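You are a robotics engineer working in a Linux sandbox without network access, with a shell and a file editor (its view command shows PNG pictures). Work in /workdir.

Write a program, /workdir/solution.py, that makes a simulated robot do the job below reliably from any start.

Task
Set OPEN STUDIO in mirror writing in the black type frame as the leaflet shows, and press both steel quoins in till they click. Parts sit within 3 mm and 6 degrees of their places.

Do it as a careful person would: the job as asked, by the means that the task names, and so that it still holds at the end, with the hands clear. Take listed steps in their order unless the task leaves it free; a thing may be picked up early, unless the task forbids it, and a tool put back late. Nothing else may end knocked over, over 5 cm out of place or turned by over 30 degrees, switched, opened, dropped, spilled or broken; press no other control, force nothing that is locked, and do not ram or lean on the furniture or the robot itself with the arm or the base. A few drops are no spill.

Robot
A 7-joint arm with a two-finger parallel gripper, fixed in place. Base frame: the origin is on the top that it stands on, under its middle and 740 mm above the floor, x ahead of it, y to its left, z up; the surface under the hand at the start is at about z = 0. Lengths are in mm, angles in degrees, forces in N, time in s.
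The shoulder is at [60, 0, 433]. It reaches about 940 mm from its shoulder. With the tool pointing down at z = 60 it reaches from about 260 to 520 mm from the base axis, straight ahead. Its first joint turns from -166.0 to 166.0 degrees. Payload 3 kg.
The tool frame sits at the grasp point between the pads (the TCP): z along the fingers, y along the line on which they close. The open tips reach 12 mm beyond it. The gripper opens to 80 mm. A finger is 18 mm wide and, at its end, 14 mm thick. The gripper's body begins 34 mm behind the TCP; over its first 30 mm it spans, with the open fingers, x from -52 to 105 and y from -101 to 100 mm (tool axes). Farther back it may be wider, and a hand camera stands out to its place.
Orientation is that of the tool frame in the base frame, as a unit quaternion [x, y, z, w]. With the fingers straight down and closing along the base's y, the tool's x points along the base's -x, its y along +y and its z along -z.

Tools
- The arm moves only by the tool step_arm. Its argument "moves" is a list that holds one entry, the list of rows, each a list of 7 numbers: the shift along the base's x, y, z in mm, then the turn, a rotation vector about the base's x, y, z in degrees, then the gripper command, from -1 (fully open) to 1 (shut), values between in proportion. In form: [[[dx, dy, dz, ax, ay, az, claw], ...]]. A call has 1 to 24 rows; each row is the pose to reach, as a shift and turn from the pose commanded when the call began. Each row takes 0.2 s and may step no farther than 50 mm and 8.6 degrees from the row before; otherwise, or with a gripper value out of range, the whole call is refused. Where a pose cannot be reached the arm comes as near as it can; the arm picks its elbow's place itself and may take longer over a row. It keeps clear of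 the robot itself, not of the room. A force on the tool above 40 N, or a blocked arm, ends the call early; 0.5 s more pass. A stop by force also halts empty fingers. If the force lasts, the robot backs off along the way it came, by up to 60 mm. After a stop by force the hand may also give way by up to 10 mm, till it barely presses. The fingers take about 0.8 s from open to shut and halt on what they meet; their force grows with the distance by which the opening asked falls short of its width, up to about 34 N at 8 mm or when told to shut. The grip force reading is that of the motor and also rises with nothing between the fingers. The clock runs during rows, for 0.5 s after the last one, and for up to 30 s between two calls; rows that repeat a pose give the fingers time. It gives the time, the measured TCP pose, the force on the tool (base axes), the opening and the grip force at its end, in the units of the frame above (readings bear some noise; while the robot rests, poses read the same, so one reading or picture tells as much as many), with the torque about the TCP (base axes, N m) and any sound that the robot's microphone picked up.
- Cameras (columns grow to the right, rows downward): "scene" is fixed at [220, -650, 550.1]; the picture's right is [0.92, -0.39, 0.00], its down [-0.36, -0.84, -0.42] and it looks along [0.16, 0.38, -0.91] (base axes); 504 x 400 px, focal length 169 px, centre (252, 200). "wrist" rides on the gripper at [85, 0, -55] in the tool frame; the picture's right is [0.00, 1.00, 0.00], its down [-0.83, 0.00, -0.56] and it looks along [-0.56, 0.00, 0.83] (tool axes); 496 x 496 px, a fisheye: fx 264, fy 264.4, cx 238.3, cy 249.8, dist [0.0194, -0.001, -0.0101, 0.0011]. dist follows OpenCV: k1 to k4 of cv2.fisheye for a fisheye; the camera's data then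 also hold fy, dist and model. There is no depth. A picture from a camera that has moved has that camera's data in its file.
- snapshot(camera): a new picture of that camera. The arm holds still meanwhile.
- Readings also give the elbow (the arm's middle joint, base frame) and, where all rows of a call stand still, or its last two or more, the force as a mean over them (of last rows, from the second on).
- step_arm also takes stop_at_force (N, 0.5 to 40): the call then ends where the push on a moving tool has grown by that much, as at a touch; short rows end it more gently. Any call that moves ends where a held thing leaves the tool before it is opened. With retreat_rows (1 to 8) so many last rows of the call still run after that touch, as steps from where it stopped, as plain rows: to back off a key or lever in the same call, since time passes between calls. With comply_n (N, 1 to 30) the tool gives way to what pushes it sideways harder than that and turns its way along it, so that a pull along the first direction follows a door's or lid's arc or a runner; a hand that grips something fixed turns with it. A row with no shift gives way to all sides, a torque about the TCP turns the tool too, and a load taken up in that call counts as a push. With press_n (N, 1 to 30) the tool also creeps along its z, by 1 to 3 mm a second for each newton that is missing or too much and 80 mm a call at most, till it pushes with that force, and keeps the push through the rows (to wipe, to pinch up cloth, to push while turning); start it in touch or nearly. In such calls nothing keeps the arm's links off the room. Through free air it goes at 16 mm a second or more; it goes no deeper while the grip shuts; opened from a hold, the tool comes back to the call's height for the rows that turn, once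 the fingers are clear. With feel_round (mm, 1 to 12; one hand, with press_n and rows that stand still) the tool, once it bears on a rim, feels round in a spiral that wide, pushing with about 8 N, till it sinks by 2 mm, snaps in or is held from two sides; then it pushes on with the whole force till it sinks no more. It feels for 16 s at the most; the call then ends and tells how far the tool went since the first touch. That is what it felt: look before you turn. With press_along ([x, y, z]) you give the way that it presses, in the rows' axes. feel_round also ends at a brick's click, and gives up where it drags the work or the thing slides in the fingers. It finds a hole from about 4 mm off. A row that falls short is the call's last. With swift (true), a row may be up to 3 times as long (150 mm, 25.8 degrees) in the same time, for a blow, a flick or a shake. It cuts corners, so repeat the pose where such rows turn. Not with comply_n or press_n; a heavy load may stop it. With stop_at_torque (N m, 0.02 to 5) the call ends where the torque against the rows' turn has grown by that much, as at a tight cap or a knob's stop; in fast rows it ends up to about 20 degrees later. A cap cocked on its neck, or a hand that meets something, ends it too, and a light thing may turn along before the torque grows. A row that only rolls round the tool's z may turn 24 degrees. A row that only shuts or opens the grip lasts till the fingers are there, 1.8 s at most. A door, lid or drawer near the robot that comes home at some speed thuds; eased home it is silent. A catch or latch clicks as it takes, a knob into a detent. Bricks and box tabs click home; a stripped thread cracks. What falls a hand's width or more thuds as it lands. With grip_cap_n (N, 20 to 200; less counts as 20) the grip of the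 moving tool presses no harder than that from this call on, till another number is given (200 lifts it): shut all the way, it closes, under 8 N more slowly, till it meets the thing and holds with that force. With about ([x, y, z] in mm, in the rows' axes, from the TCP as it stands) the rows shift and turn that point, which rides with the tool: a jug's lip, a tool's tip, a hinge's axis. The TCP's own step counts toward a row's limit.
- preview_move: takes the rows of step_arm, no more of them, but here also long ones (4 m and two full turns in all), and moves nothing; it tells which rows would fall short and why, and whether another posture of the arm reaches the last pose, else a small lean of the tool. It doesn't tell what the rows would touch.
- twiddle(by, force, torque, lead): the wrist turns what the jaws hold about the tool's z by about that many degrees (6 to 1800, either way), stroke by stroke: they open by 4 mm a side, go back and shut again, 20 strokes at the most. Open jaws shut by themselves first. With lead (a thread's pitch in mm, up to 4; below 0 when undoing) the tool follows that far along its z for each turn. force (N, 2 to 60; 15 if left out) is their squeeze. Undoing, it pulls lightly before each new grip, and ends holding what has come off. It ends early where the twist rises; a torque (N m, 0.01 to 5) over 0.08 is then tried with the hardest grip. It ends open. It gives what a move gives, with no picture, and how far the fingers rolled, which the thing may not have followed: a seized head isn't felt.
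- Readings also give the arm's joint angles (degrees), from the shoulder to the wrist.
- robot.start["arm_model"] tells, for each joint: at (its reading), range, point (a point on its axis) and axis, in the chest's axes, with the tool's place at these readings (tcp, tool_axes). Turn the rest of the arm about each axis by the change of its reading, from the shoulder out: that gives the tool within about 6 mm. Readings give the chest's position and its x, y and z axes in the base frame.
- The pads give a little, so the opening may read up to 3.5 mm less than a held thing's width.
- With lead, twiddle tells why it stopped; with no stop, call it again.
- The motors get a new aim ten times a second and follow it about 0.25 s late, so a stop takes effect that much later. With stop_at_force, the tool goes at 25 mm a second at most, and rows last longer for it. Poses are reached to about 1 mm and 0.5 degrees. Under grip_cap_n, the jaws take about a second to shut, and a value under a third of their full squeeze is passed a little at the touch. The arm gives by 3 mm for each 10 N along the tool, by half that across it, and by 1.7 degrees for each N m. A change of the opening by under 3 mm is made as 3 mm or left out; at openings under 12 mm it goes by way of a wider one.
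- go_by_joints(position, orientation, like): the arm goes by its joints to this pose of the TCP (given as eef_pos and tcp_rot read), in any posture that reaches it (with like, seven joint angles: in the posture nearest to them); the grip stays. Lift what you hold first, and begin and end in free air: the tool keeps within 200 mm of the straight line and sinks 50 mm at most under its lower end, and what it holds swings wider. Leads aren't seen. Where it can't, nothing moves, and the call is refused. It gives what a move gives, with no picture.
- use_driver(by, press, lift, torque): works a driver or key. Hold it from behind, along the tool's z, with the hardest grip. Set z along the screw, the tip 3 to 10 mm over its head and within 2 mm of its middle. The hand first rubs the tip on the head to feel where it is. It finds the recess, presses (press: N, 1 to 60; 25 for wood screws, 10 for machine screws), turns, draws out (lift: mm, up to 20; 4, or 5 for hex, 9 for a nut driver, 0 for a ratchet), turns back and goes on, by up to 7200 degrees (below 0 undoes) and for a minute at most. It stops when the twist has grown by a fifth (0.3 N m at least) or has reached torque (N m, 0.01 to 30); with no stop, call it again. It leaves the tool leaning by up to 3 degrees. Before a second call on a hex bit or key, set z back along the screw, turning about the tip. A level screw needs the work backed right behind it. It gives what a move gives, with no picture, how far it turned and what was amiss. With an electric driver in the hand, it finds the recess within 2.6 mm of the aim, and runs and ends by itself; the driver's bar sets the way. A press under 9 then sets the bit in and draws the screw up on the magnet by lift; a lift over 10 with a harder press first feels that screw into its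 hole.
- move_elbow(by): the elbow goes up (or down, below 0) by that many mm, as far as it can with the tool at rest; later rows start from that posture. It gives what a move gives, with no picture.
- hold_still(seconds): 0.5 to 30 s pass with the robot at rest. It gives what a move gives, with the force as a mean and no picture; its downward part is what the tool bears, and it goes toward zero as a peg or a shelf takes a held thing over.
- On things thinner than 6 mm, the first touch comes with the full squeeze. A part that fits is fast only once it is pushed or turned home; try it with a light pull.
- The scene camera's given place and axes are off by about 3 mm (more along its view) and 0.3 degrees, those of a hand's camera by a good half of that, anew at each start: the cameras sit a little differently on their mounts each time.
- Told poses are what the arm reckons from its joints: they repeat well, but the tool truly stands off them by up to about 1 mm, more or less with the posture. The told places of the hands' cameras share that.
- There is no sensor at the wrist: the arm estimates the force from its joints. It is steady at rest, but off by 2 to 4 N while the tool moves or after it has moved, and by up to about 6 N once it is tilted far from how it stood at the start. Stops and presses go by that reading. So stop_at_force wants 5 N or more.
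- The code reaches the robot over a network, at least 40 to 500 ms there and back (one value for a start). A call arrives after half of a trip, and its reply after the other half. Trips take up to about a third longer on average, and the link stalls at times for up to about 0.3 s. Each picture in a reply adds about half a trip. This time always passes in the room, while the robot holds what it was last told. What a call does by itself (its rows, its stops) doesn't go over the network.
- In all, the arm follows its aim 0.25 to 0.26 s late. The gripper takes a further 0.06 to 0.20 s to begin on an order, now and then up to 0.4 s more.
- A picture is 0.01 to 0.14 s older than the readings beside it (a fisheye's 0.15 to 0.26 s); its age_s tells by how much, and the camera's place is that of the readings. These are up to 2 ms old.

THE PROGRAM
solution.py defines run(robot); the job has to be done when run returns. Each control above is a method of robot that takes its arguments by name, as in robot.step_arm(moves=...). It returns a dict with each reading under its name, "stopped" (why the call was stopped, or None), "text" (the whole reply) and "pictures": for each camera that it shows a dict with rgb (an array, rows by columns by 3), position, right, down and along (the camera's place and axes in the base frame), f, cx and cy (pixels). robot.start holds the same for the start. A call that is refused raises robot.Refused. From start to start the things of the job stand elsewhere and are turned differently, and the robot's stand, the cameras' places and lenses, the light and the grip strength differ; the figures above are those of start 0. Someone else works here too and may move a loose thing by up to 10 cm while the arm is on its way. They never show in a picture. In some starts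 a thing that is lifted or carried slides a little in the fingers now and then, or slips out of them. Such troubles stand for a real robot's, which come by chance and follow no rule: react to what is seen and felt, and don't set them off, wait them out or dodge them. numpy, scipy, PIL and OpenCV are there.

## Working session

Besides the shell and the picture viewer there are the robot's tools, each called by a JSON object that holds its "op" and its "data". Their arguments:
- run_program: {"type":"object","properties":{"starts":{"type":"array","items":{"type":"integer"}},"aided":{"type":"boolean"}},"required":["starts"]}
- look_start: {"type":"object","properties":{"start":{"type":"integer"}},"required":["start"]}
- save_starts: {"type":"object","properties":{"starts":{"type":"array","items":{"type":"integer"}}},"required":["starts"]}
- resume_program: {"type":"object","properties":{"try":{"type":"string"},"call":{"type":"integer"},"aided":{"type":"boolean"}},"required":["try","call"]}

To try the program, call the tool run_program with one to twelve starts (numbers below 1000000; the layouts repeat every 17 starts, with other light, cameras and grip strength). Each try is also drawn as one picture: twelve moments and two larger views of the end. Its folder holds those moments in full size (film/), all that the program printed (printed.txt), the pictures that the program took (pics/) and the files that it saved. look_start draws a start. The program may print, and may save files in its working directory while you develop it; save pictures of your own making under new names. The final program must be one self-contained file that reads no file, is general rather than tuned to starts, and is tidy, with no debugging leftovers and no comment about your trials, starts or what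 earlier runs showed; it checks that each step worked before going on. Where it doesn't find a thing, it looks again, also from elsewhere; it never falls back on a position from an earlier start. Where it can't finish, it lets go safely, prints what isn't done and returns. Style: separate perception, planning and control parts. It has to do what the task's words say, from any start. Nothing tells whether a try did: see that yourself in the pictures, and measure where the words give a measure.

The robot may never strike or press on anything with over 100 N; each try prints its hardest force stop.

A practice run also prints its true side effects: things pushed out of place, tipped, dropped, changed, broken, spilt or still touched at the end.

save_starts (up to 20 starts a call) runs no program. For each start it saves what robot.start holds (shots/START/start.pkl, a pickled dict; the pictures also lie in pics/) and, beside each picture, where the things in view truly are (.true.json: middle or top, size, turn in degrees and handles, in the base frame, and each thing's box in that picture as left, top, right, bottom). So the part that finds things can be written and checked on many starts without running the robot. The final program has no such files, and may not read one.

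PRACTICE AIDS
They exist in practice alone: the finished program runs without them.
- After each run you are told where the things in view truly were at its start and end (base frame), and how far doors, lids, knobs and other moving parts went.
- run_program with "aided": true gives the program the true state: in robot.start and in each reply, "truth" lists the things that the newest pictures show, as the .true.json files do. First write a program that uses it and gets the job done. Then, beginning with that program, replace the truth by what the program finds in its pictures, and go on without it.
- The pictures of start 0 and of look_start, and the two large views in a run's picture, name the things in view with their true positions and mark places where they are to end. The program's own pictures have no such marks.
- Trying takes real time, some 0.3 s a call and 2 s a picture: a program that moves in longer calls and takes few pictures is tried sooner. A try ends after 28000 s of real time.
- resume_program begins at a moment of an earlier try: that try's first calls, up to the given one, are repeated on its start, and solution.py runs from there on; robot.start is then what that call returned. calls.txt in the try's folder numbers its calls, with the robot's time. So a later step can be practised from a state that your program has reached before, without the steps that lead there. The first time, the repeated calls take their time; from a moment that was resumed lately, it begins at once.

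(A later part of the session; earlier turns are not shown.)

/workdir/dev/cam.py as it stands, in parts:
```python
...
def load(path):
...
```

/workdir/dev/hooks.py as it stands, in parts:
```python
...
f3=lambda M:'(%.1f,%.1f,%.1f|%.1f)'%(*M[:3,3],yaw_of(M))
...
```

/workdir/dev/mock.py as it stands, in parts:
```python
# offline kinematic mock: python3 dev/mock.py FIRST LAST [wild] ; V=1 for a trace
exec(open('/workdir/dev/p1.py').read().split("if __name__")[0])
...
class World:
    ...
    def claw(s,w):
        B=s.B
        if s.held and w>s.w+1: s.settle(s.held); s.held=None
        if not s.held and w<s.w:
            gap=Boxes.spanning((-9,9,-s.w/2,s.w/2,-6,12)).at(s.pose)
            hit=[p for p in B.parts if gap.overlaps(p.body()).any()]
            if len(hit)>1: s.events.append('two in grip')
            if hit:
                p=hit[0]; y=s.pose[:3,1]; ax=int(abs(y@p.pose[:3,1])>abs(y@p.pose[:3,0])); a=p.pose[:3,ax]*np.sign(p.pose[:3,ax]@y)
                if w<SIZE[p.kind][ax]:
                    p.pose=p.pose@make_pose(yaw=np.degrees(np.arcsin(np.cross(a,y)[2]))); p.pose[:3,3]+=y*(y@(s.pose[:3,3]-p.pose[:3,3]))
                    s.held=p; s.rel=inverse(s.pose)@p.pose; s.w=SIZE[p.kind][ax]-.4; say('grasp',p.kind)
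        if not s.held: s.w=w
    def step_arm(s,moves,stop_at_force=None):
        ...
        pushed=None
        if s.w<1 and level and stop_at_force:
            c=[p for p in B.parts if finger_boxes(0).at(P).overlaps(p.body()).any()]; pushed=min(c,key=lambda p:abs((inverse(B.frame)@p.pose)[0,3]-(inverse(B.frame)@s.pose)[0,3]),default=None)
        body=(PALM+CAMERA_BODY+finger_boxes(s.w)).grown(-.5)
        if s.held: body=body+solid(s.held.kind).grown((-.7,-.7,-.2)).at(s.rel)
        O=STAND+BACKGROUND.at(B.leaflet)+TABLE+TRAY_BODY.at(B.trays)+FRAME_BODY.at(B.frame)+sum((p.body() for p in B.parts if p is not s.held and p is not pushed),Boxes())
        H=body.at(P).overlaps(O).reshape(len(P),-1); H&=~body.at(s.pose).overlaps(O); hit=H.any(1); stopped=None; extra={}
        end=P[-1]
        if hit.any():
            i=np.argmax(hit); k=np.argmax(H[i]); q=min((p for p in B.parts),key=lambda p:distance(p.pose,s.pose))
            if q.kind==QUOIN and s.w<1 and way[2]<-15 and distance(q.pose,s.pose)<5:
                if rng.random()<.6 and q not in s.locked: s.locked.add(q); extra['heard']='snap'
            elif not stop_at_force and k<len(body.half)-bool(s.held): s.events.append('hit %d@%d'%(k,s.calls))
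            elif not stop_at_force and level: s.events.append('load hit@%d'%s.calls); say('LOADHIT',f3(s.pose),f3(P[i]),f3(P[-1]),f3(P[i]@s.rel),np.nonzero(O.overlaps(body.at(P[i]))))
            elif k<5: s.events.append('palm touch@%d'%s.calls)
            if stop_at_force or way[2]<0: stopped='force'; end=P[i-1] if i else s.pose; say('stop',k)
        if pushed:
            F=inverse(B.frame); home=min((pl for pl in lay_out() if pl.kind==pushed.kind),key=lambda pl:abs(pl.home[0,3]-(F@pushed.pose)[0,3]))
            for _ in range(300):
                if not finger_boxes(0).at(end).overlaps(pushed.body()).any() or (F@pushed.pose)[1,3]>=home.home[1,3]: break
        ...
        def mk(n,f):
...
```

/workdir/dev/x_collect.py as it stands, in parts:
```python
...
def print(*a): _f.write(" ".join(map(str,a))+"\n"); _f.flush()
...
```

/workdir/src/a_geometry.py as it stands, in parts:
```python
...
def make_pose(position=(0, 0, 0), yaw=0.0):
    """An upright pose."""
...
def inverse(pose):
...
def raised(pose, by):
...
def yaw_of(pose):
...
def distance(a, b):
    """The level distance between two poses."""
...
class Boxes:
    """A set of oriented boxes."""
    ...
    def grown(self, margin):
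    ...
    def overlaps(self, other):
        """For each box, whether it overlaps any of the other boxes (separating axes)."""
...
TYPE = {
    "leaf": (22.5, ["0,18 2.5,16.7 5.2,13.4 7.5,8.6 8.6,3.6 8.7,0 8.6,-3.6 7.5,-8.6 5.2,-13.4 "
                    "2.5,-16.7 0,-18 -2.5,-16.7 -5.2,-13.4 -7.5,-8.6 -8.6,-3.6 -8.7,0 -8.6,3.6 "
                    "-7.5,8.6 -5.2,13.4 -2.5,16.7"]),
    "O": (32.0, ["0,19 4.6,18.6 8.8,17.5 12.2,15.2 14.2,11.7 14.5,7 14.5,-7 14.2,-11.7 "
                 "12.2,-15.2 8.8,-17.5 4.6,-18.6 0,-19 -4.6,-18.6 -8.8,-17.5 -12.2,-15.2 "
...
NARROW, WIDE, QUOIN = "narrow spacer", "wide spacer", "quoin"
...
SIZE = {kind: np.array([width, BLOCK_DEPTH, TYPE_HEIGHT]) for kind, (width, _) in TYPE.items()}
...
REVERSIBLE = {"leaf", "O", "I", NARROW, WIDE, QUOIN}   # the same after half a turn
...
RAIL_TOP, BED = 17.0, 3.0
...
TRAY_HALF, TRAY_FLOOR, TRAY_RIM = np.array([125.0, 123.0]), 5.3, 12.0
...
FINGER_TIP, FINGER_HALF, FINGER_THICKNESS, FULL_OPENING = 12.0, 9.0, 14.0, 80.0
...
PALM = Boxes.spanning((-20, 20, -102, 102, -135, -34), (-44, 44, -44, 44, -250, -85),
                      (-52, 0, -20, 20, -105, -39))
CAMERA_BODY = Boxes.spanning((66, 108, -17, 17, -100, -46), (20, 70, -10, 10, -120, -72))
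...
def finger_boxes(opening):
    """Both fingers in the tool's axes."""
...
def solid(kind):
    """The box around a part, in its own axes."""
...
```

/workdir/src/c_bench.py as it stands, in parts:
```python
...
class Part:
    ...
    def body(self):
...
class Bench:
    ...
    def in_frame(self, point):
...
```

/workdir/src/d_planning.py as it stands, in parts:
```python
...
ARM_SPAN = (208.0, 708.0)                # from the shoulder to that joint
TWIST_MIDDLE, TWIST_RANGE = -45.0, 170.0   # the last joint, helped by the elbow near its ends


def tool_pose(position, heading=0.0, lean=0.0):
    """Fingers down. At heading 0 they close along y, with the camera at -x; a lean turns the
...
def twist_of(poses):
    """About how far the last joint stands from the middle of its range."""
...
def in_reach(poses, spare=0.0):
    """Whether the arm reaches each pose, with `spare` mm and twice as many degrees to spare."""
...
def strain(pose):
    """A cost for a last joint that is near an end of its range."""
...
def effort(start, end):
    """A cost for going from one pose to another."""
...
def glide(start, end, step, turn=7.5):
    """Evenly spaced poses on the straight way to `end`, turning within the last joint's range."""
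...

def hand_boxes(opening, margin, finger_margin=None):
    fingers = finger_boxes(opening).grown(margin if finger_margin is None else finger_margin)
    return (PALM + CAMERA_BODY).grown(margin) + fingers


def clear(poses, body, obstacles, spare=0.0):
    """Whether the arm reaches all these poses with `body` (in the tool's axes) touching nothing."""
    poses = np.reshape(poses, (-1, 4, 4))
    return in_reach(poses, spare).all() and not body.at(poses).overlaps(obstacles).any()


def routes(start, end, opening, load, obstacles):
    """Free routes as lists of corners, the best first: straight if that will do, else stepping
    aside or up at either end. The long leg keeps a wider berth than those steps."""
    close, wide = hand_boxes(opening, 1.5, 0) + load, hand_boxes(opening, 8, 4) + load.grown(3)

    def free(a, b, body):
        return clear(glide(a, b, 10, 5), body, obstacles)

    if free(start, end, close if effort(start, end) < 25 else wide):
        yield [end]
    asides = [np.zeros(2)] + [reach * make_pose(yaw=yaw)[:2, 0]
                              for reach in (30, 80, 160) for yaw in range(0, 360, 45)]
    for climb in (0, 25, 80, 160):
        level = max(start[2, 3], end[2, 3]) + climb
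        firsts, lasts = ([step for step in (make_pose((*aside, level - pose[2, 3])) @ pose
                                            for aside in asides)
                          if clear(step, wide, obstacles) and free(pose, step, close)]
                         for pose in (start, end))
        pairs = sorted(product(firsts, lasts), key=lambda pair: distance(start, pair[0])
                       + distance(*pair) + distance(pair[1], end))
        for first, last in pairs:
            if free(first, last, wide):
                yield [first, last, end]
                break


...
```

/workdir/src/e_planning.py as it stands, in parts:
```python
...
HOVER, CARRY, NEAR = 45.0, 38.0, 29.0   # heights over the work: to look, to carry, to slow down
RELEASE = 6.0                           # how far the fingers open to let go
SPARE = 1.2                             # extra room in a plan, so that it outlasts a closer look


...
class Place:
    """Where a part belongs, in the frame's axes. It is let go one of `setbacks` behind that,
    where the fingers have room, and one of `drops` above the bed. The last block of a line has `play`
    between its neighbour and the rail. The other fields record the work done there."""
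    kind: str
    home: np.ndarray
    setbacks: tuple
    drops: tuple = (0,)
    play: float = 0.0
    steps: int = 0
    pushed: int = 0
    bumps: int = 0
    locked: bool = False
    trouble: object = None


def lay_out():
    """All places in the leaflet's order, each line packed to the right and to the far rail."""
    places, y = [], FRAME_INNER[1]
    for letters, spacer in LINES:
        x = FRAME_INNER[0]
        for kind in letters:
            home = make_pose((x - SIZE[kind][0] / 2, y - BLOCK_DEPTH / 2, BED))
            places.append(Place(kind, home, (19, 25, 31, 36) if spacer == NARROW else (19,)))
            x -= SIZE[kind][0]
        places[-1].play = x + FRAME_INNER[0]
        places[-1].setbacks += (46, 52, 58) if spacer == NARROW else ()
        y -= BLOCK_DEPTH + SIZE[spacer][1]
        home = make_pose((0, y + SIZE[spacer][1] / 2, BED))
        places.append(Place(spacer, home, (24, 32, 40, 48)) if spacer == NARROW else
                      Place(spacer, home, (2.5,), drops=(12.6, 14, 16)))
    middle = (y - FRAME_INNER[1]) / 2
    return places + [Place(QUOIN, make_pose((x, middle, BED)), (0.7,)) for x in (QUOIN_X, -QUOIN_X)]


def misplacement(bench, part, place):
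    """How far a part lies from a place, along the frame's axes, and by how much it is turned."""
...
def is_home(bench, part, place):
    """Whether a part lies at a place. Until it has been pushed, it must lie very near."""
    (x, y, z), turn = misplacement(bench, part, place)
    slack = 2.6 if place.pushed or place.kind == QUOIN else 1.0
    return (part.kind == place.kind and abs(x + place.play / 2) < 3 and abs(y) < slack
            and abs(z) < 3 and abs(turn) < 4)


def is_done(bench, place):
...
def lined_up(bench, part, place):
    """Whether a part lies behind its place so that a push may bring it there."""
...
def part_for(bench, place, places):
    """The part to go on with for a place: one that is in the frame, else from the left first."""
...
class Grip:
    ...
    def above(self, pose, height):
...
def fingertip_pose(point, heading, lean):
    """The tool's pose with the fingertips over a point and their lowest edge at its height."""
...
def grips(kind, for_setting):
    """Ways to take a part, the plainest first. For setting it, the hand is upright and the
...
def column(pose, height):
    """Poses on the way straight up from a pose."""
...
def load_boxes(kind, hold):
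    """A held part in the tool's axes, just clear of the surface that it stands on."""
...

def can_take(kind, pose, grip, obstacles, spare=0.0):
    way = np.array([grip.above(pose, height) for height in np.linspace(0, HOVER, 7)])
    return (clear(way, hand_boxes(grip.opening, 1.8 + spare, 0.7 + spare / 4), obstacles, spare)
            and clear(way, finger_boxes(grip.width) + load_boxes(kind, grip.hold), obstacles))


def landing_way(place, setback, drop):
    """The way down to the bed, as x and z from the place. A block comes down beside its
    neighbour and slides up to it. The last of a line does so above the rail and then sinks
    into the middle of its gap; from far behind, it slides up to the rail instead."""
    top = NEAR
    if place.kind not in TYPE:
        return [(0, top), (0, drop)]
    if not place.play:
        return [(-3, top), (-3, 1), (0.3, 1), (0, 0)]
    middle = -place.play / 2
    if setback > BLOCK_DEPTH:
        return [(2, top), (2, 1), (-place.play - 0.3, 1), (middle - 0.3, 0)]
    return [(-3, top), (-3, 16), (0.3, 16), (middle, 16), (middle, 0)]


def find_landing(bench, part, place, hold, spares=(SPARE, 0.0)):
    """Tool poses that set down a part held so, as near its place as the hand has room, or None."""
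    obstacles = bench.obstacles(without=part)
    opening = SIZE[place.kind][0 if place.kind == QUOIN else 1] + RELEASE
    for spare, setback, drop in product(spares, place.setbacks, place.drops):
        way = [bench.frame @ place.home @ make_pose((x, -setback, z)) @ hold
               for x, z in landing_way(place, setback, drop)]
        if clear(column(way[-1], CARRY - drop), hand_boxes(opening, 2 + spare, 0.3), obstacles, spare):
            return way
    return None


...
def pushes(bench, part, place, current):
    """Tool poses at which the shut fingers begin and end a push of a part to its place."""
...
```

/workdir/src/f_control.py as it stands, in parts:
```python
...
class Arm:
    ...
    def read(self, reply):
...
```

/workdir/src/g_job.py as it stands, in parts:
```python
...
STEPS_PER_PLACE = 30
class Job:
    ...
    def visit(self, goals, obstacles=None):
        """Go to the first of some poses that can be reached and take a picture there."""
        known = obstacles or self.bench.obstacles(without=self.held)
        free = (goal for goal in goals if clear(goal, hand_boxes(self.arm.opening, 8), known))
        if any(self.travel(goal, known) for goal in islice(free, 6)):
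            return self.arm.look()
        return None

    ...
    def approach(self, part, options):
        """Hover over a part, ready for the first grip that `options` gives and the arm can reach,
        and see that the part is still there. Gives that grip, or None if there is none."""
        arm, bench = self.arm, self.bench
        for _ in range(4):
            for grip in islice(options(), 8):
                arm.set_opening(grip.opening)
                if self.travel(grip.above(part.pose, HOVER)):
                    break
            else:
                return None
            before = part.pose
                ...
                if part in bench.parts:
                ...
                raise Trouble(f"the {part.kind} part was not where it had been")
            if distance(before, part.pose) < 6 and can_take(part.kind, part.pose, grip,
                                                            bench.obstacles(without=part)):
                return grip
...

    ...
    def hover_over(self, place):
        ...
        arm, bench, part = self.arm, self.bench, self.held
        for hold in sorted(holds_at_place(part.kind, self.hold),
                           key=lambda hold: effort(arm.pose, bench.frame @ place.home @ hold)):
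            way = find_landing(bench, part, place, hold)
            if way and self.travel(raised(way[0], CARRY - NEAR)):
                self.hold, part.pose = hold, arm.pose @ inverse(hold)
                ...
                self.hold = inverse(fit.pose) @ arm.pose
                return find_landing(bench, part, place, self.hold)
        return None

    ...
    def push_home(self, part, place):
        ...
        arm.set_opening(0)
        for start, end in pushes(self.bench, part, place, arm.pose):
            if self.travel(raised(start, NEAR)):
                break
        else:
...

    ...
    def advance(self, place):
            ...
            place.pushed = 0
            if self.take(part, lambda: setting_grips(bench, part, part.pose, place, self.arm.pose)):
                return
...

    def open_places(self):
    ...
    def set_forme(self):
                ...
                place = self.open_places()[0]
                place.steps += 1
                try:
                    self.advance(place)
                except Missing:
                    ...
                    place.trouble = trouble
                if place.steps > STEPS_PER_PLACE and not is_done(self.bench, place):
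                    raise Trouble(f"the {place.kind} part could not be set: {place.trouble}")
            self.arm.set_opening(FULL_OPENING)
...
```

```bash
cd /workdir; export OMP_NUM_THREADS=1; python3 - <<'E'
import re
def sub(s,a,b,n=1):
    assert s.count(a)>=1,a
    return s.replace(a,b)
p='src/d_planning.py'; s=open(p).read()
s=sub(s,'''def hand_boxes(opening, margin, finger_margin=None):
    fingers = finger_boxes(opening).grown(margin if finger_margin is None else finger_margin)
    return (PALM + CAMERA_BODY).grown(margin) + fingers


def clear(poses, body, obstacles, spare=0.0):
    """Whether the arm reaches all these poses with `body` (in the tool's axes) touching nothing."""
    poses = np.reshape(poses, (-1, 4, 4))
    return in_reach(poses, spare).all() and not body.at(poses).overlaps(obstacles).any()
''','''@cache
def hand_boxes(opening, spare):
    return (PALM + CAMERA_BODY).grown(2 + spare) + finger_boxes(opening).grown(0.4 + spare / 2)


def clear(poses, opening, obstacles, spare, load=Boxes()):
    """Whether the arm reaches all these poses with hand and load (in the tool's axes) touching
    nothing, with that much room to spare."""
    poses = np.reshape(poses, (-1, 4, 4))
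    return in_reach(poses, spare).all() and fits(poses, hand_boxes(opening, spare) + load, obstacles)


def fits(poses, body, obstacles):
    return not body.at(poses).overlaps(obstacles).any()
''')
s=sub(s,'''    close, wide = hand_boxes(opening, 1.5, 0) + load, hand_boxes(opening, 8, 4) + load.grown(3)

    def free(a, b, body):
        return clear(glide(a, b, 10, 5), body, obstacles)
''','''    close, wide = hand_boxes(opening, TIGHT - 1) + load, hand_boxes(opening, ROOMY) + load.grown(3)

    def free(a, b, body):
        poses = glide(a, b, 10, 5)
        return in_reach(poses, -10).all() and fits(poses, body, obstacles)
''')
s=sub(s,"if clear(step, wide, obstacles) and free(pose, step, close)]","if in_reach(step) and fits(step, wide, obstacles)\n                          and free(pose, step, close)]")
s=sub(s,'''TWIST_MIDDLE, TWIST_RANGE = -45.0, 170.0   # the last joint, helped by the elbow near its ends
''','''TWIST_MIDDLE, TWIST_RANGE = -45.0, 170.0   # the last joint, helped by the elbow near its ends
# Room to spare: a plan has some, so that it outlasts a closer look; a guarded move needs less.
ROOMY, PLANNED, SNUG, TIGHT = 7.0, 1.2, 0.0, -1.5
''')
open(p,'w').write(s)

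p='src/e_planning.py'; s=open(p).read()
s=sub(s,"SPARE = 1.2                             # extra room in a plan, so that it outlasts a closer look\n","")
s=sub(s,"if spacer == NARROW else (19,)))","if spacer == NARROW else (19, 21, 23)))")
s=sub(s,'''    locked: bool = False
''','''    locked: bool = False
    filled: bool = False
''')
s=sub(s,'''    """Whether a part lies at a place. Until it has been pushed, it must lie very near."""
    (x, y, z), turn = misplacement(bench, part, place)
    slack = 2.6 if place.pushed or place.kind == QUOIN else 1.0
    return (part.kind == place.kind and abs(x + place.play / 2) < 3 and abs(y) < slack
            and abs(z) < 3 and abs(turn) < 4)
''','''    """Whether a part lies at a place. Until it has been pushed, it must lie very near; once it
    has been seen there, only a clear shift counts."""
    (x, y, z), turn = misplacement(bench, part, place)
    slack = 4.5 if place.filled else 2.6 if place.pushed or place.kind == QUOIN else 1.0
    return (part.kind == place.kind and abs(x + place.play / 2) < max(3, slack) and abs(y) < slack
            and abs(z) < 3 and abs(turn) < (8 if place.filled else 4))
''')
a=s.index("def can_take("); b=s.index("def landing_way(")
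s=s[:a]+'''def can_take(kind, pose, grip, obstacles, spare):
    way = np.array([grip.above(pose, height) for height in np.linspace(0, HOVER, 7)])
    return (clear(way, grip.opening, obstacles, spare)
            and clear(way, grip.width, obstacles, min(spare, SNUG), load_boxes(kind, grip.hold)))


'''+s[b:]
a=s.index("def find_landing(")
s=s[:a]+'''def pushes(bench, part, place, shift):
    """Pairs of tool poses at which the shut fingers begin and end the push of a part that lies
    at `shift` from its place; those with the most room, or none."""
    obstacles, goal = bench.obstacles(without=part), bench.frame @ place.home
    tips = RAIL_TOP - BED + 1.5 if part.kind in TYPE else 8
    ways = [[goal @ fingertip_pose((shift[0], y - SIZE[part.kind][1] / 2 - behind, tips), heading, lean)
             for y in (shift[1] - 2, 0.5)]
            for behind, headings, leans in ((FINGER_HALF, (90, 270), [0]),
                                            (FINGER_THICKNESS, (0, 180), (0, -15, 15, -30, 30)))
            for heading, lean in product(headings, leans)]
    for spare in (PLANNED, SNUG, TIGHT):
        free = [(start, end) for start, end in ways if clear(column(start, NEAR), 0, obstacles, spare)
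                and clear(make_pose(-2.5 * goal[:3, 1]) @ end, 0, obstacles, min(spare, SNUG))]
        if free:
            break
    return free


def usable_setbacks(bench, part, place):
    """The setbacks from which a part can be pushed on to its place."""
    return [setback for setback in place.setbacks if place.kind == QUOIN
            or pushes(bench, part, place, (-place.play / 2, -setback))]


def find_landing(bench, obstacles, place, hold, setbacks, spares):
    """Tool poses that set down a part held so, as near its place as the hand has room, or None."""
    opening = SIZE[place.kind][0 if place.kind == QUOIN else 1] + RELEASE
    for drop, spare, setback in product(place.drops, spares, setbacks):
        way = [bench.frame @ place.home @ make_pose((x, -setback, z)) @ hold
               for x, z in landing_way(place, setback, drop)]
        if clear(column(way[-1], CARRY - drop), opening, obstacles, spare):
            return way
    return None


def holds_at_place(kind, hold):
    """The same hold with the part's axes either way round, where that makes no difference."""
    return [make_pose(yaw=yaw) @ hold for yaw in ((0, 180) if kind in REVERSIBLE else (0,))]


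def landing_grips(bench, part, place):
    """The grips with which a part can be set down for a place, each with its tool poses there."""
    obstacles, setbacks = bench.obstacles(without=part), usable_setbacks(bench, part, place)
    candidates = grips(part.kind, for_setting=True)
    holds = {grip.hold.tobytes(): grip.hold for grip in candidates}
    for spare in (PLANNED, SNUG):
        landings = {key: [way[-1] for either in holds_at_place(part.kind, hold) if
                          (way := find_landing(bench, obstacles, place, either, setbacks, [spare]))]
                    for key, hold in holds.items()}
        if any(landings.values()):
            break
    return [(grip, poses) for grip in candidates if (poses := landings[grip.hold.tobytes()])]


def setting_grips(kind, pose, landings, obstacles, current, spare):
    """Those of the landing grips that take a part at `pose`, the best first."""
    def cost(option):
        grip, poses = option
        at = grip.at(pose)
        return grip.cost + effort(current, at) / 3 + min(effort(at, landing) for landing in poses)

    return (grip for grip, _ in sorted(landings, key=cost)
            if can_take(kind, pose, grip, obstacles, spare))


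def direct_grips(bench, part, place, current):
    """Grips that take a part where it lies and can set it at its place, the best first."""
    return setting_grips(part.kind, part.pose, landing_grips(bench, part, place),
                         bench.obstacles(without=part), current, PLANNED)


def fetching_grips(bench, part):
    """Any grips that take a part, the plainest first."""
    obstacles = bench.obstacles(without=part)
    ranked = sorted(grips(part.kind, for_setting=False),
                    key=lambda grip: grip.cost + strain(grip.at(part.pose)))
    return (grip for spare, grip in product((PLANNED, SNUG), ranked)
            if can_take(part.kind, part.pose, grip, obstacles, spare))


def resting_poses(bench, part, hold, width, place, current):
    """Free poses on the trays to put a held part down at, the nearest first. With a place, first
    come those from which it can well be set there."""
    obstacles = bench.obstacles(without=part)
    landings = [option for option in landing_grips(bench, part, place)
                if not option[0].drag] if place else []
    spots = range(-90, 91, 30)
    poses = [tray @ make_pose((x, y, TRAY_FLOOR), yaw)
             for tray, x, y, yaw in product(bench.trays, spots, spots, range(0, 360, 30))]
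    poses.sort(key=lambda pose: effort(current, pose @ hold))
    room = Boxes(solid(part.kind).centre + (0, 0, 1), np.eye(3), solid(part.kind).half + (10, 10, 0))
    for spare in (ROOMY, 2 * PLANNED, None) if landings else [None]:
        for pose in poses:
            if (fits(pose, room, obstacles)
                    and clear(column(pose @ hold, CARRY), width + RELEASE, obstacles, PLANNED)
                    and (spare is None
                         or any(setting_grips(part.kind, pose, landings, obstacles, current, spare)))):
                yield pose


def presses(bench, part, current):
    """Tool poses at which the shut fingers touch the middle of a quoin's top, the best first."""
    tops = [part.pose @ fingertip_pose((0, 0, SIZE[QUOIN][2]), heading, lean)
            for heading, lean in product(range(0, 360, 45), (0, -10, 10))]
    tops.sort(key=lambda top: effort(current, top) + lean_cost(top))
    obstacles = bench.obstacles(without=part)
    return (top for spare, top in product((PLANNED, TIGHT), tops)
            if clear(column(raised(top, -1), NEAR), 0, obstacles, spare))


def lean_cost(pose):
    return 1500 * np.hypot(*pose[:2, 2])
'''
open(p,'w').write(s)

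p='src/g_job.py'; s=open(p).read()
s=sub(s,"clear(goal, hand_boxes(self.arm.opening, 8), known))","clear(goal, FULL_OPENING, known, ROOMY))")
s=sub(s,'''            if distance(before, part.pose) < 6 and can_take(part.kind, part.pose, grip,
                                                            bench.obstacles(without=part)):''','''            if distance(before, part.pose) < 6 and can_take(part.kind, part.pose, grip,
                                                            bench.obstacles(without=part), -0.5):''')
s=sub(s,'''        for hold in sorted(holds_at_place(part.kind, self.hold),
                           key=lambda hold: effort(arm.pose, bench.frame @ place.home @ hold)):
            way = find_landing(bench, part, place, hold)
''','''
        def landing(hold, spares):
            return find_landing(bench, bench.obstacles(without=part), place, hold,
                                usable_setbacks(bench, part, place), spares)

        holds = sorted(holds_at_place(part.kind, self.hold),
                       key=lambda hold: effort(arm.pose, bench.frame @ place.home @ hold))
        for spare, hold in product((PLANNED, TIGHT), holds):
            way = landing(hold, [spare])
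''')
s=sub(s,"return find_landing(bench, part, place, self.hold)","return landing(self.hold, (PLANNED, SNUG, TIGHT))")
s=sub(s,'''        for start, end in pushes(self.bench, part, place, arm.pose):
''','''        ways = pushes(self.bench, part, place, misplacement(self.bench, part, place)[0])
        for start, end in sorted(ways, key=lambda way: effort(arm.pose, way[0]) + lean_cost(way[0])):
''')
s=sub(s,"setting_grips(bench, part, part.pose, place, self.arm.pose)","direct_grips(bench, part, place, self.arm.pose)")
s=sub(s,'''                place.steps += 1
                try:
''','''                place.steps, place.filled = place.steps + 1, False
                try:
''')
s=sub(s,'''                if place.steps > STEPS_PER_PLACE and not is_done(self.bench, place):
''','''                place.filled = is_done(self.bench, place)
                if place.steps > STEPS_PER_PLACE and not place.filled:
''')
open(p,'w').write(s)
p='dev/mock.py'; s=open(p).read()
s=sub(s,"        if hit.any():","        if hit.any() and abs(R[:,:6]).max()>.01:")
open(p,'w').write(s)
E
cat > dev/mk.sh <<'E'
#!/bin/bash
# mk.sh first last [wild]: both cores, print only the noteworthy
export OMP_NUM_THREADS=1; m=$(( ($1+$2)/2 ))
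timeout 560 python3 /workdir/dev/mock.py $1 $m $3 > /tmp/m1.txt 2>&1 &
timeout 560 python3 /workdir/dev/mock.py $((m+1)) $2 $3 > /tmp/m2.txt 2>&1; wait
cat /tmp/m1.txt /tmp/m2.txt > /tmp/m.txt; grep -v " OK$" /tmp/m.txt | cut -c1-260; echo "$(grep -c ' OK' /tmp/m.txt) ok of $(grep -c '^[0-9]* L' /tmp/m.txt)"
E
chmod +x dev/mk.sh; dev/mk.sh 0 50
```

```text
0 L0 50s 427 FAIL Stopped: the quoin part could not be set: the quoin part cannot be reached.[] quoin cannot be reached x27; quoin could not be set: quoin cannot be reached x1;
6 L6 12s 517 FAIL Stopped: the E part could not be set: None.['E', 'N'] E could not be set: None x1;
9 L9 5s 465 OK quoin did not click x1;
14 L14 9s 706 FAIL Stopped: the quoin part could not be set: None.['quoin'] quoin could not be set: None x1;
16 L16 28s 762 FAIL Stopped: the I part could not be set: None.['I', 'O'] I could not be set: None x1;
20 L3 12s 516 FAIL Stopped: the E part could not be set: None.['E', 'N'] E could not be set: None x1;
34 L0 26s 752 FAIL Stopped: the I part could not be set: None.['I', 'O'] I could not be set: None x1;
41 L7 6s 480 OK quoin did not click x1;
45 L11 8s 479 OK quoin did not click x1;
45 ok of 51
```

```bash
cd /workdir; export OMP_NUM_THREADS=1; sed -i "s/s.held=p; s.rel=inverse(s.pose)@p.pose; s.w=SIZE\[p.kind\]\[ax\]-.4; say('grasp',p.kind)/s.held=p; s.rel=inverse(s.pose)@p.pose; s.w=SIZE[p.kind][ax]-.4; say('grasp',p.kind,f3(p.pose),'ax',ax,'lean %.0f'%np.degrees(np.arccos(min(1,-s.pose[2,2]))),'z %.0f'%s.pose[2,3],'twist %.0f'%twist_of(s.pose))/" dev/mock.py; V=1 python3 dev/mock.py 0 0 | grep -B6 -m1 "TROUBLE.*reached"; for s in 6 14 16 20 34; do echo; V=1 python3 dev/mock.py $s $s | grep -v stop | tail -13 | head -6; done
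```

```text
400 press_in ['quoin'] None
403 MOVED quoin
405 TROUBLE the quoin part was not where it had been
409 find ['quoin'] None
417 grasp quoin (354.2,-733.9,5.3|-127.9) ax 0 lean 15 z 27 twist 13
426 land ['quoin'] True
426 TROUBLE the quoin part cannot be reached

460 put_aside ['E'] None
467 grasp E (288.7,389.1,5.3|3.3) ax 1 lean 0 z 21 twist 101
474 put_aside ['E'] None
481 grasp E (290.1,389.7,5.3|3.0) ax 1 lean 0 z 21 twist 101
488 put_aside ['E'] None
495 grasp E (290.6,388.7,5.3|2.3) ax 1 lean 0 z 21 twist 102

661 grasp quoin (0.7,359.0,5.3|75.0) ax 0 lean 0 z 25 twist -21
665 land ['quoin'] False
671 put_aside ['quoin'] None
678 grasp quoin (21.9,338.9,5.3|45.2) ax 0 lean 0 z 26 twist 6
682 land ['quoin'] False
688 put_aside ['quoin'] None

705 put_aside ['I'] None
712 grasp I (276.2,84.3,5.3|-165.1) ax 0 lean 0 z 21 twist 142
719 put_aside ['I'] None
726 grasp I (277.5,84.7,5.3|-165.0) ax 0 lean 0 z 21 twist 141
733 put_aside ['I'] None
740 grasp I (276.6,85.5,5.3|-164.7) ax 0 lean 0 z 21 twist 141

459 put_aside ['E'] None
466 grasp E (389.1,113.0,5.3|-88.1) ax 0 lean 0 z 26 twist 62
473 put_aside ['E'] None
480 grasp E (389.0,113.2,5.3|-88.1) ax 1 lean 0 z 21 twist -28
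487 put_aside ['E'] None
494 grasp E (388.9,113.6,5.3|-88.3) ax 0 lean 0 z 25 twist 62

695 put_aside ['I'] None
702 grasp I (231.8,-193.7,5.3|179.7) ax 1 lean 0 z 21 twist -3
709 put_aside ['I'] None
716 grasp I (231.5,-194.7,5.3|-180.0) ax 1 lean 0 z 21 twist -4
723 put_aside ['I'] None
730 grasp I (232.3,-195.7,5.3|-180.0) ax 1 lean 0 z 21 twist -4
```

```bash
cd /workdir; export OMP_NUM_THREADS=1; cat >> dev/mock.py <<'E'
    if os.environ.get('D') and W.job.open_places():
        j=W.job; B=j.bench; pl=j.open_places()[0]; p=part_for(B,pl,j.places); F=inverse(B.frame)
        print('place',pl.kind,f3(pl.home),'part',f3(p.pose),f3(F@p.pose),'frame',f3(B.frame),'setbacks',usable_setbacks(B,p,pl),'landing grips',len(landing_grips(B,p,pl)))
        print([q.kind[:2]+f3(F@q.pose) for q in B.parts if B.in_frame(q.pose[:3,3])])
        O=B.obstacles(without=p)
        for g in [g for g in grips(p.kind,True) if not g.drag and g.opening-g.width>10 and g.hold[2,2]<-.99]:
            for sb in pl.setbacks[::2]:
                t=B.frame@pl.home@make_pose((0,-sb,pl.drops[0]))@g.hold; h=hand_boxes(g.width+RELEASE,0).at(column(t,CARRY))
                print(' z%.0f sb%d tw%.0f'%(g.hold[2,3],sb,twist_of(t)),in_reach(t),sorted(set(np.nonzero(h.overlaps(O))[0]%11)),np.nonzero(O.overlaps(h))[0],end=';')
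        print()
E
for s in 6 20 16 14 0; do D=1 python3 dev/mock.py $s $s | sed 's/np.int64//g' | cut -c1-700; done
```

```text
6 L6 13s 517 FAIL Stopped: the E part could not be set: None.['E', 'N'] E could not be set: None x1;
place E (-11.1,47.8,3.0|0.0) part (291.9,390.2,5.3|3.6) (-115.9,-162.6,5.3|82.4) frame (473.9,308.0,0.0|-78.8) setbacks [19, 25, 31, 36] landing grips 0
['le(69.2,48.0,3.0|0.5)', 'O(42.4,48.3,3.0|-0.5)', 'P(10.7,48.0,3.0|0.1)']
 z16 sb19 tw160 True [(8), (9)] [29]; z16 sb31 tw161 True [(8), (9)] [29]; z16 sb19 tw-20 True [(5), (6)] [29]; z16 sb31 tw-19 True [(5), (6)] [29]; z20 sb19 tw160 True [(8)] [29]; z20 sb31 tw161 True [(8)] [29]; z20 sb19 tw-20 True [(5)] [29]; z20 sb31 tw-19 True [(5)] [29]; z24 sb19 tw160 True [(8)] [29]; z24 sb31 tw161 True [(8)] [29]; z24 sb19 tw-20 True [(5)] [29]; z24 sb31 tw-19 True [(5)] [29];
20 L3 13s 516 FAIL Stopped: the E part could not be set: None.['E', 'N'] E could not be set: None x1;
place E (-11.1,47.8,3.0|0.0) part (388.0,114.0,5.3|-88.1) (-170.1,26.4,5.3|4.1) frame (354.9,-54.9,0.0|-92.3) setbacks [19, 25, 31, 36] landing grips 0
['le(66.9,47.6,3.0|0.9)', 'O(40.4,47.9,3.0|0.4)', 'P(10.5,48.8,3.0|0.6)']
 z16 sb19 tw129 True [(8), (9)] [29]; z16 sb31 tw129 True [(8), (9)] [29]; z16 sb19 tw-51 True [(5), (6)] [29]; z16 sb31 tw-51 True [(5), (6)] [29]; z20 sb19 tw129 True [(8)] [29]; z20 sb31 tw129 True [(8)] [29]; z20 sb19 tw-51 True [(5)] [29]; z20 sb31 tw-51 True [(5)] [29]; z24 sb19 tw129 True [(8)] [29]; z24 sb31 tw129 True [(8)] [29]; z24 sb19 tw-51 True [(5)] [29]; z24 sb31 tw-51 True [(5)] [29];
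16 L16 26s 762 FAIL Stopped: the I part could not be set: None.['I', 'O'] I could not be set: None x1;
place I (-38.0,-5.9,3.0|0.0) part (276.5,84.8,5.3|-165.3) (269.8,174.5,5.3|86.8) frame (525.4,-118.4,0.0|107.9) setbacks [19, 21, 23] landing grips 0
['le(69.6,48.6,3.0|0.1)', 'O(40.9,48.1,3.0|-0.1)', 'P(11.7,48.3,3.0|-0.6)', 'E(-11.5,48.2,3.0|0.0)', 'N(-38.3,47.8,3.0|-0.2)', 'le(-67.3,47.5,3.0|0.3)', 'S(66.7,-5.2,3.0|0.3)', 'T(39.5,-5.8,3.0|-0.5)', 'U(14.0,-5.4,3.0|0.7)', 'na(0.3,21.0,3.0|0.2)', 'D(-16.9,-5.6,3.0|0.2)']
 z16 sb19 tw-80 True [(8), (9)] [39]; z16 sb23 tw-79 True [(8), (9)] [39]; z16 sb19 tw-79 True [(8), (9)] [39]; z16 sb23 tw-79 True [(8), (9)] [39]; z16 sb19 tw100 True [(5), (6)] [39]; z16 sb23 tw101 True [(5), (6)] [39]; z16 sb19 tw101 True [(5), (6)] [39]; z16 sb23 tw101 True [(5), (6)] [39]; z20 sb19 tw-80 True [(8)] [39]; z20 sb23 tw-79 True [(8)] [39]; z20 sb19 tw-79 True [(8)] [39]; z20 sb23 tw-79 True [(8)] [39]; z20 sb19 tw100 True [(5)] [39]; z20 sb23 tw101 True [(5)] [39]; z20 sb19 tw101 True [(5)] [39]; z20 sb23 tw101 True [(5)] [39]; z24 sb19 tw-80 True [(8)] [39]; z24 sb23 tw-79 True [(8)] [39]; z24 sb19 tw-79 True [(8)] [39]; z24 sb23 tw-79 True [(8)] [39]; z24 sb19 tw100 True
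14 L14 9s 706 FAIL Stopped: the quoin part could not be set: None.['quoin'] quoin could not be set: None x1;
place quoin (-38.8,-55.7,3.0|0.0) part (20.4,338.6,5.3|44.4) (-192.6,-87.1,5.3|0.3) frame (98.1,535.2,0.0|44.1) setbacks [0.7] landing grips 144
['le(68.9,47.7,3.0|0.0)', 'O(42.0,48.7,3.0|0.3)', 'P(13.4,47.6,3.0|0.6)', 'N(-37.3,48.0,3.0|-0.2)', 'S(66.9,-6.0,3.0|-0.0)', 'E(-10.6,48.3,3.0|0.6)', 'le(-67.6,47.6,3.0|-0.7)', 'T(40.6,-5.5,3.0|-0.1)', 'U(15.1,-5.2,3.0|-0.1)', 'D(-14.6,-5.6,3.0|-0.7)', 'I(-38.0,-6.0,3.0|-0.1)', 'O(-61.1,-5.5,3.0|-0.2)', 'na(0.4,21.1,3.0|0.0)', 'wi(0.6,-34.2,3.0|-0.0)', 'qu(37.7,-57.0,3.0|-0.1)']
 z20 sb0 tw-5 True [] []; z20 sb0 tw175 False [] [];
0 L0 53s 427 FAIL Stopped: the quoin part could not be set: the quoin part cannot be reached.[] quoin cannot be reached x27; quoin could not be set: quoin cannot be reached x1;
place quoin (-38.8,-55.7,3.0|0.0) part (251.3,-417.4,3.0|-87.0) (-39.9,-58.7,3.0|1.7) frame (310.9,-455.9,0.0|-88.6) setbacks [0.7] landing grips 144
['le(69.9,47.7,3.0|-0.2)', 'O(42.5,48.5,3.0|-0.3)', 'P(12.9,48.3,3.0|0.2)', 'E(-10.7,48.4,3.0|-0.7)', 'N(-37.6,48.2,3.0|-0.1)', 'le(-66.7,47.7,3.0|-0.5)', 'S(66.7,-6.6,3.0|-0.4)', 'T(40.3,-5.9,3.0|0.3)', 'U(13.7,-5.6,3.0|0.6)', 'D(-16.6,-6.1,3.0|0.2)', 'I(-37.6,-5.1,3.0|0.1)', 'O(-63.0,-5.4,3.0|-0.6)', 'na(-0.0,21.0,3.0|-0.1)', 'wi(0.2,-34.8,3.0|-0.2)', 'qu(38.0,-56.0,3.0|0.0)', 'qu(-39.9,-58.7,3.0|1.7)']
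 z20 sb0 tw-22 True [] []; z20 sb0 tw158 True [] [];
```

```bash
cd /workdir; export OMP_NUM_THREADS=1; cat > dev/ed.py <<'E'
class F:
    def __init__(s,p): s.p='/workdir/'+p; s.s=open(s.p).read()
    def __enter__(s): return s
    def __call__(s,a,b):
        assert s.s.count(a)>=1,(s.p,a); s.s=s.s.replace(a,b)
    def between(s,a,b,new):
        i=s.s.index(a); j=s.s.index(b,i) if b else len(s.s); s.s=s.s[:i]+new+s.s[j:]
    def __exit__(s,t,*a):
        if t is None: open(s.p,'w').write(s.s)
E
python3 - <<'E'
exec(open('/workdir/dev/ed.py').read())
with F('src/c_bench.py') as f:
    f('''    quality: float = 1.0
''','''    quality: float = 1.0
    seated: bool = False   # at its place, where only a clear shift counts
''')
    f('''            if found.quality < 0.35:
                lost += [part] * (fit.support < 0.7)
            else:
                part.pose, part.quality = found.pose, max(found.quality, part.quality)
                confirmed.append(part)
''','''            if found.quality < 0.35:
                lost += [part] * (fit.support < 0.7)
                continue
            if not part.seated or distance(found.pose, part.pose) > 4.5:
                part.pose, part.seated = found.pose, False
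            part.quality = max(found.quality, part.quality)
            confirmed.append(part)
''')
with F('src/e_planning.py') as f:
    f("    filled: bool = False\n","")
    f.between("def is_home(","def lined_up(",'''def is_home(bench, part, place):
    """Whether a part lies at a place. Until it has been pushed twice, it must lie very near."""
    (x, y, z), turn = misplacement(bench, part, place)
    slack = 4.0 if place.kind == QUOIN else (1.0, 1.5, 2.6)[min(place.pushed, 2)]
    return (part.kind == place.kind and abs(x + place.play / 2) < 3 and abs(y) < slack
            and abs(z) < 3 and abs(turn) < 4)


def is_done(bench, place):
    return (any(is_home(bench, part, place) for part in bench.parts)
            and (place.locked or place.kind != QUOIN))


def seat(bench, place):
    """Take the part that lies at a finished place to lie just so."""
    for part in bench.parts:
        if is_done(bench, place) and is_home(bench, part, place):
            flip = 180 * round(yaw_of(inverse(bench.frame) @ part.pose) / 180)
            part.pose = bench.frame @ place.home @ make_pose((-place.play / 2, 0, 0), flip)
            part.seated = True


''')
    f('''    opening = SIZE[place.kind][0 if place.kind == QUOIN else 1] + RELEASE
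    for drop, spare, setback in product(place.drops, spares, setbacks):
        way = [bench.frame @ place.home @ make_pose((x, -setback, z)) @ hold
               for x, z in landing_way(place, setback, drop)]
        if clear(column(way[-1], CARRY - drop), opening, obstacles, spare):
            return way
''','''    closing, centred = setting_axis(place.kind), hold.copy()
    centred[closing, 3] = 0   # the pads centre a part; a seen offset is the arm's own error
    for drop, spare, setback in product(place.drops, spares, setbacks):
        way = [bench.frame @ place.home @ make_pose((x, -setback, z))
               for x, z in landing_way(place, setback, drop)]
        if clear(column(way[-1] @ centred, CARRY - drop), SIZE[place.kind][closing] + RELEASE,
                 obstacles, spare):
            return [pose @ hold for pose in way]
''')
    f("axes, leans, skews = [0 if kind == QUOIN else 1], ","axes, leans, skews = [setting_axis(kind)], ")
    f('''@cache
def grips(''','''def setting_axis(kind):
    """The axis across which a part is held in the frame, where the fingers have room."""
    return 0 if kind == QUOIN else 1


@cache
def grips(''')
    f("product((PLANNED, SNUG), ranked)","product((PLANNED, SNUG, TIGHT), ranked)")
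    f('''    """The setbacks from which a part can be pushed on to its place."""
    return [setback for setback in place.setbacks if place.kind == QUOIN
            or pushes(bench, part, place, (-place.play / 2, -setback))]
''','''    """The setbacks from which a part can be pushed on to its place; after a bump, the next
    one comes first."""
    usable = [setback for setback in place.setbacks if place.kind == QUOIN
              or pushes(bench, part, place, (-place.play / 2, -setback))]
    return list(np.roll(usable, -place.bumps))
''')
with F('src/g_job.py') as f:
    f("place.steps, place.filled = place.steps + 1, False","place.steps += 1")
    f('''                place.filled = is_done(self.bench, place)
                if place.steps > STEPS_PER_PLACE and not place.filled:
''','''                seat(self.bench, place)
                if place.steps > STEPS_PER_PLACE and not is_done(self.bench, place):
''')
    f('''        arm, bench = self.arm, self.bench
        for _ in range(4):
            for grip in islice''','''        arm, bench, tried = self.arm, self.bench, None
        for _ in range(4):
            for grip in islice''')
    f('''            if distance(before, part.pose) < 6 and can_take(part.kind, part.pose, grip,
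                                                            bench.obstacles(without=part), -0.5):
                return grip
''','''            if distance(before, part.pose) < 6 and (grip is tried or can_take(
                    part.kind, part.pose, grip, bench.obstacles(without=part), SNUG)):
                return grip
            tried = grip
''')
E
sed -i 's/rng.random()<.6 and/rng.random()<.8 and/' dev/mock.py; dev/mk.sh 0 84
```

```text
33 L16 124s 284 FAIL Stopped: the U part could not be set: the U part cannot be reached.['U', 'D'] U cannot be reached x29; U could not be set: U cannot be reached x1;
62 L11 9s 515 OK leaf met something in frame x2;
84 ok of 85
```

```bash
cd /workdir; export OMP_NUM_THREADS=1; sed -i 's/^if __name__==.__main__.:/STEPS_PER_PLACE=12\n&/' dev/mock.py; D=1 python3 dev/mock.py 33 33 | head -2 | cut -c1-250; dev/mk.sh 100 167 wild
```

```text
33 L16 50s 284 FAIL Stopped: the U part could not be set: the U part cannot be reached.['U', 'D'] U cannot be reached x11; U could not be set: U cannot be reached x1;
place U (14.0,-5.9,3.0|0.0) part (544.8,-94.6,3.0|109.7) (16.8,-26.4,3.0|1.7) frame (524.9,-118.7,0.0|108.0) setbacks [np.int64(19), np.int64(21), np.int64(23)] landing grips 300
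100 L15 17s 209 FAIL Stopped: the leaf part could not be set: the leaf part cannot be reached.['leaf', 'O'] leaf cannot be reached x13; leaf could not be set: leaf cannot be reached x1;
103 L1 44s 169 FAIL Stopped: the leaf part could not be set: the leaf part cannot be reached.['narrow spacer', 'S'] leaf cannot be reached x10; leaf could not be set: leaf cannot be reached x1;
104 L2 6s 453 OK leaf met something in frame x1;
105 L3 20s 209 FAIL Stopped: the leaf part could not be set: the leaf part cannot be reached.['leaf', 'O'] leaf cannot be reached x13; leaf could not be set: leaf cannot be reached x1;
112 L10 8s 11 FAIL Stopped: the leaf part could not be set: there is no room to put the leaf part down.['leaf', 'O'] there is no room to put leaf down x14; leaf could not be set: there is no room to put leaf down x1;
113 L11 11s 507 FAIL Stopped: the D part could not be set: None.['D', 'I'] D could not be set: None x1;
117 L15 20s 209 FAIL Stopped: the leaf part could not be set: the leaf part cannot be reached.['leaf', 'O'] leaf cannot be reached x13; leaf could not be set: leaf cannot be reached x1;
122 L3 13s 105 FAIL Stopped: the leaf part could not be set: the leaf part cannot be reached.['leaf', 'O'] leaf cannot be reached x13; leaf could not be set: leaf cannot be reached x1;
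123 L4 4s 317 FAIL Stopped: the S part could not be set: the S part met something in the frame.['narrow spacer', 'S'] S met something in frame x4; S could not be set: S met something in frame x1;
125 L6 46s 92 FAIL Stopped: the P part could not be set: the P part cannot be reached.['P', 'E'] P cannot be reached x11; P could not be set: P cannot be reached x1;
130 L11 8s 516 OK leaf met something in frame x3;
136 L0 41s 319 FAIL Stopped: the D part could not be set: the D part cannot be reached.['I', 'O'] D cannot be reached x10; D could not be set: D cannot be reached x1;
139 L3 18s 209 FAIL Stopped: the leaf part could not be set: the leaf part cannot be reached.['leaf', 'O'] leaf cannot be reached x13; leaf could not be set: leaf cannot be reached x1;
144 L8 9s 105 FAIL Stopped: the leaf part could not be set: the leaf part cannot be reached.['leaf', 'O'] leaf cannot be reached x13; leaf could not be set: leaf cannot be reached x1;
147 L11 24s 209 FAIL Stopped: the leaf part could not be set: the leaf part cannot be reached.['leaf', 'O'] leaf cannot be reached x13; leaf could not be set: leaf cannot be reached x1;
156 L3 9s 105 FAIL Stopped: the leaf part could not be set: the leaf part cannot be reached.['leaf', 'O'] leaf cannot be reached x13; leaf could not be set: leaf cannot be reached x1;
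164 L11 8s 479 OK quoin did not click x1;
54 ok of 68
```

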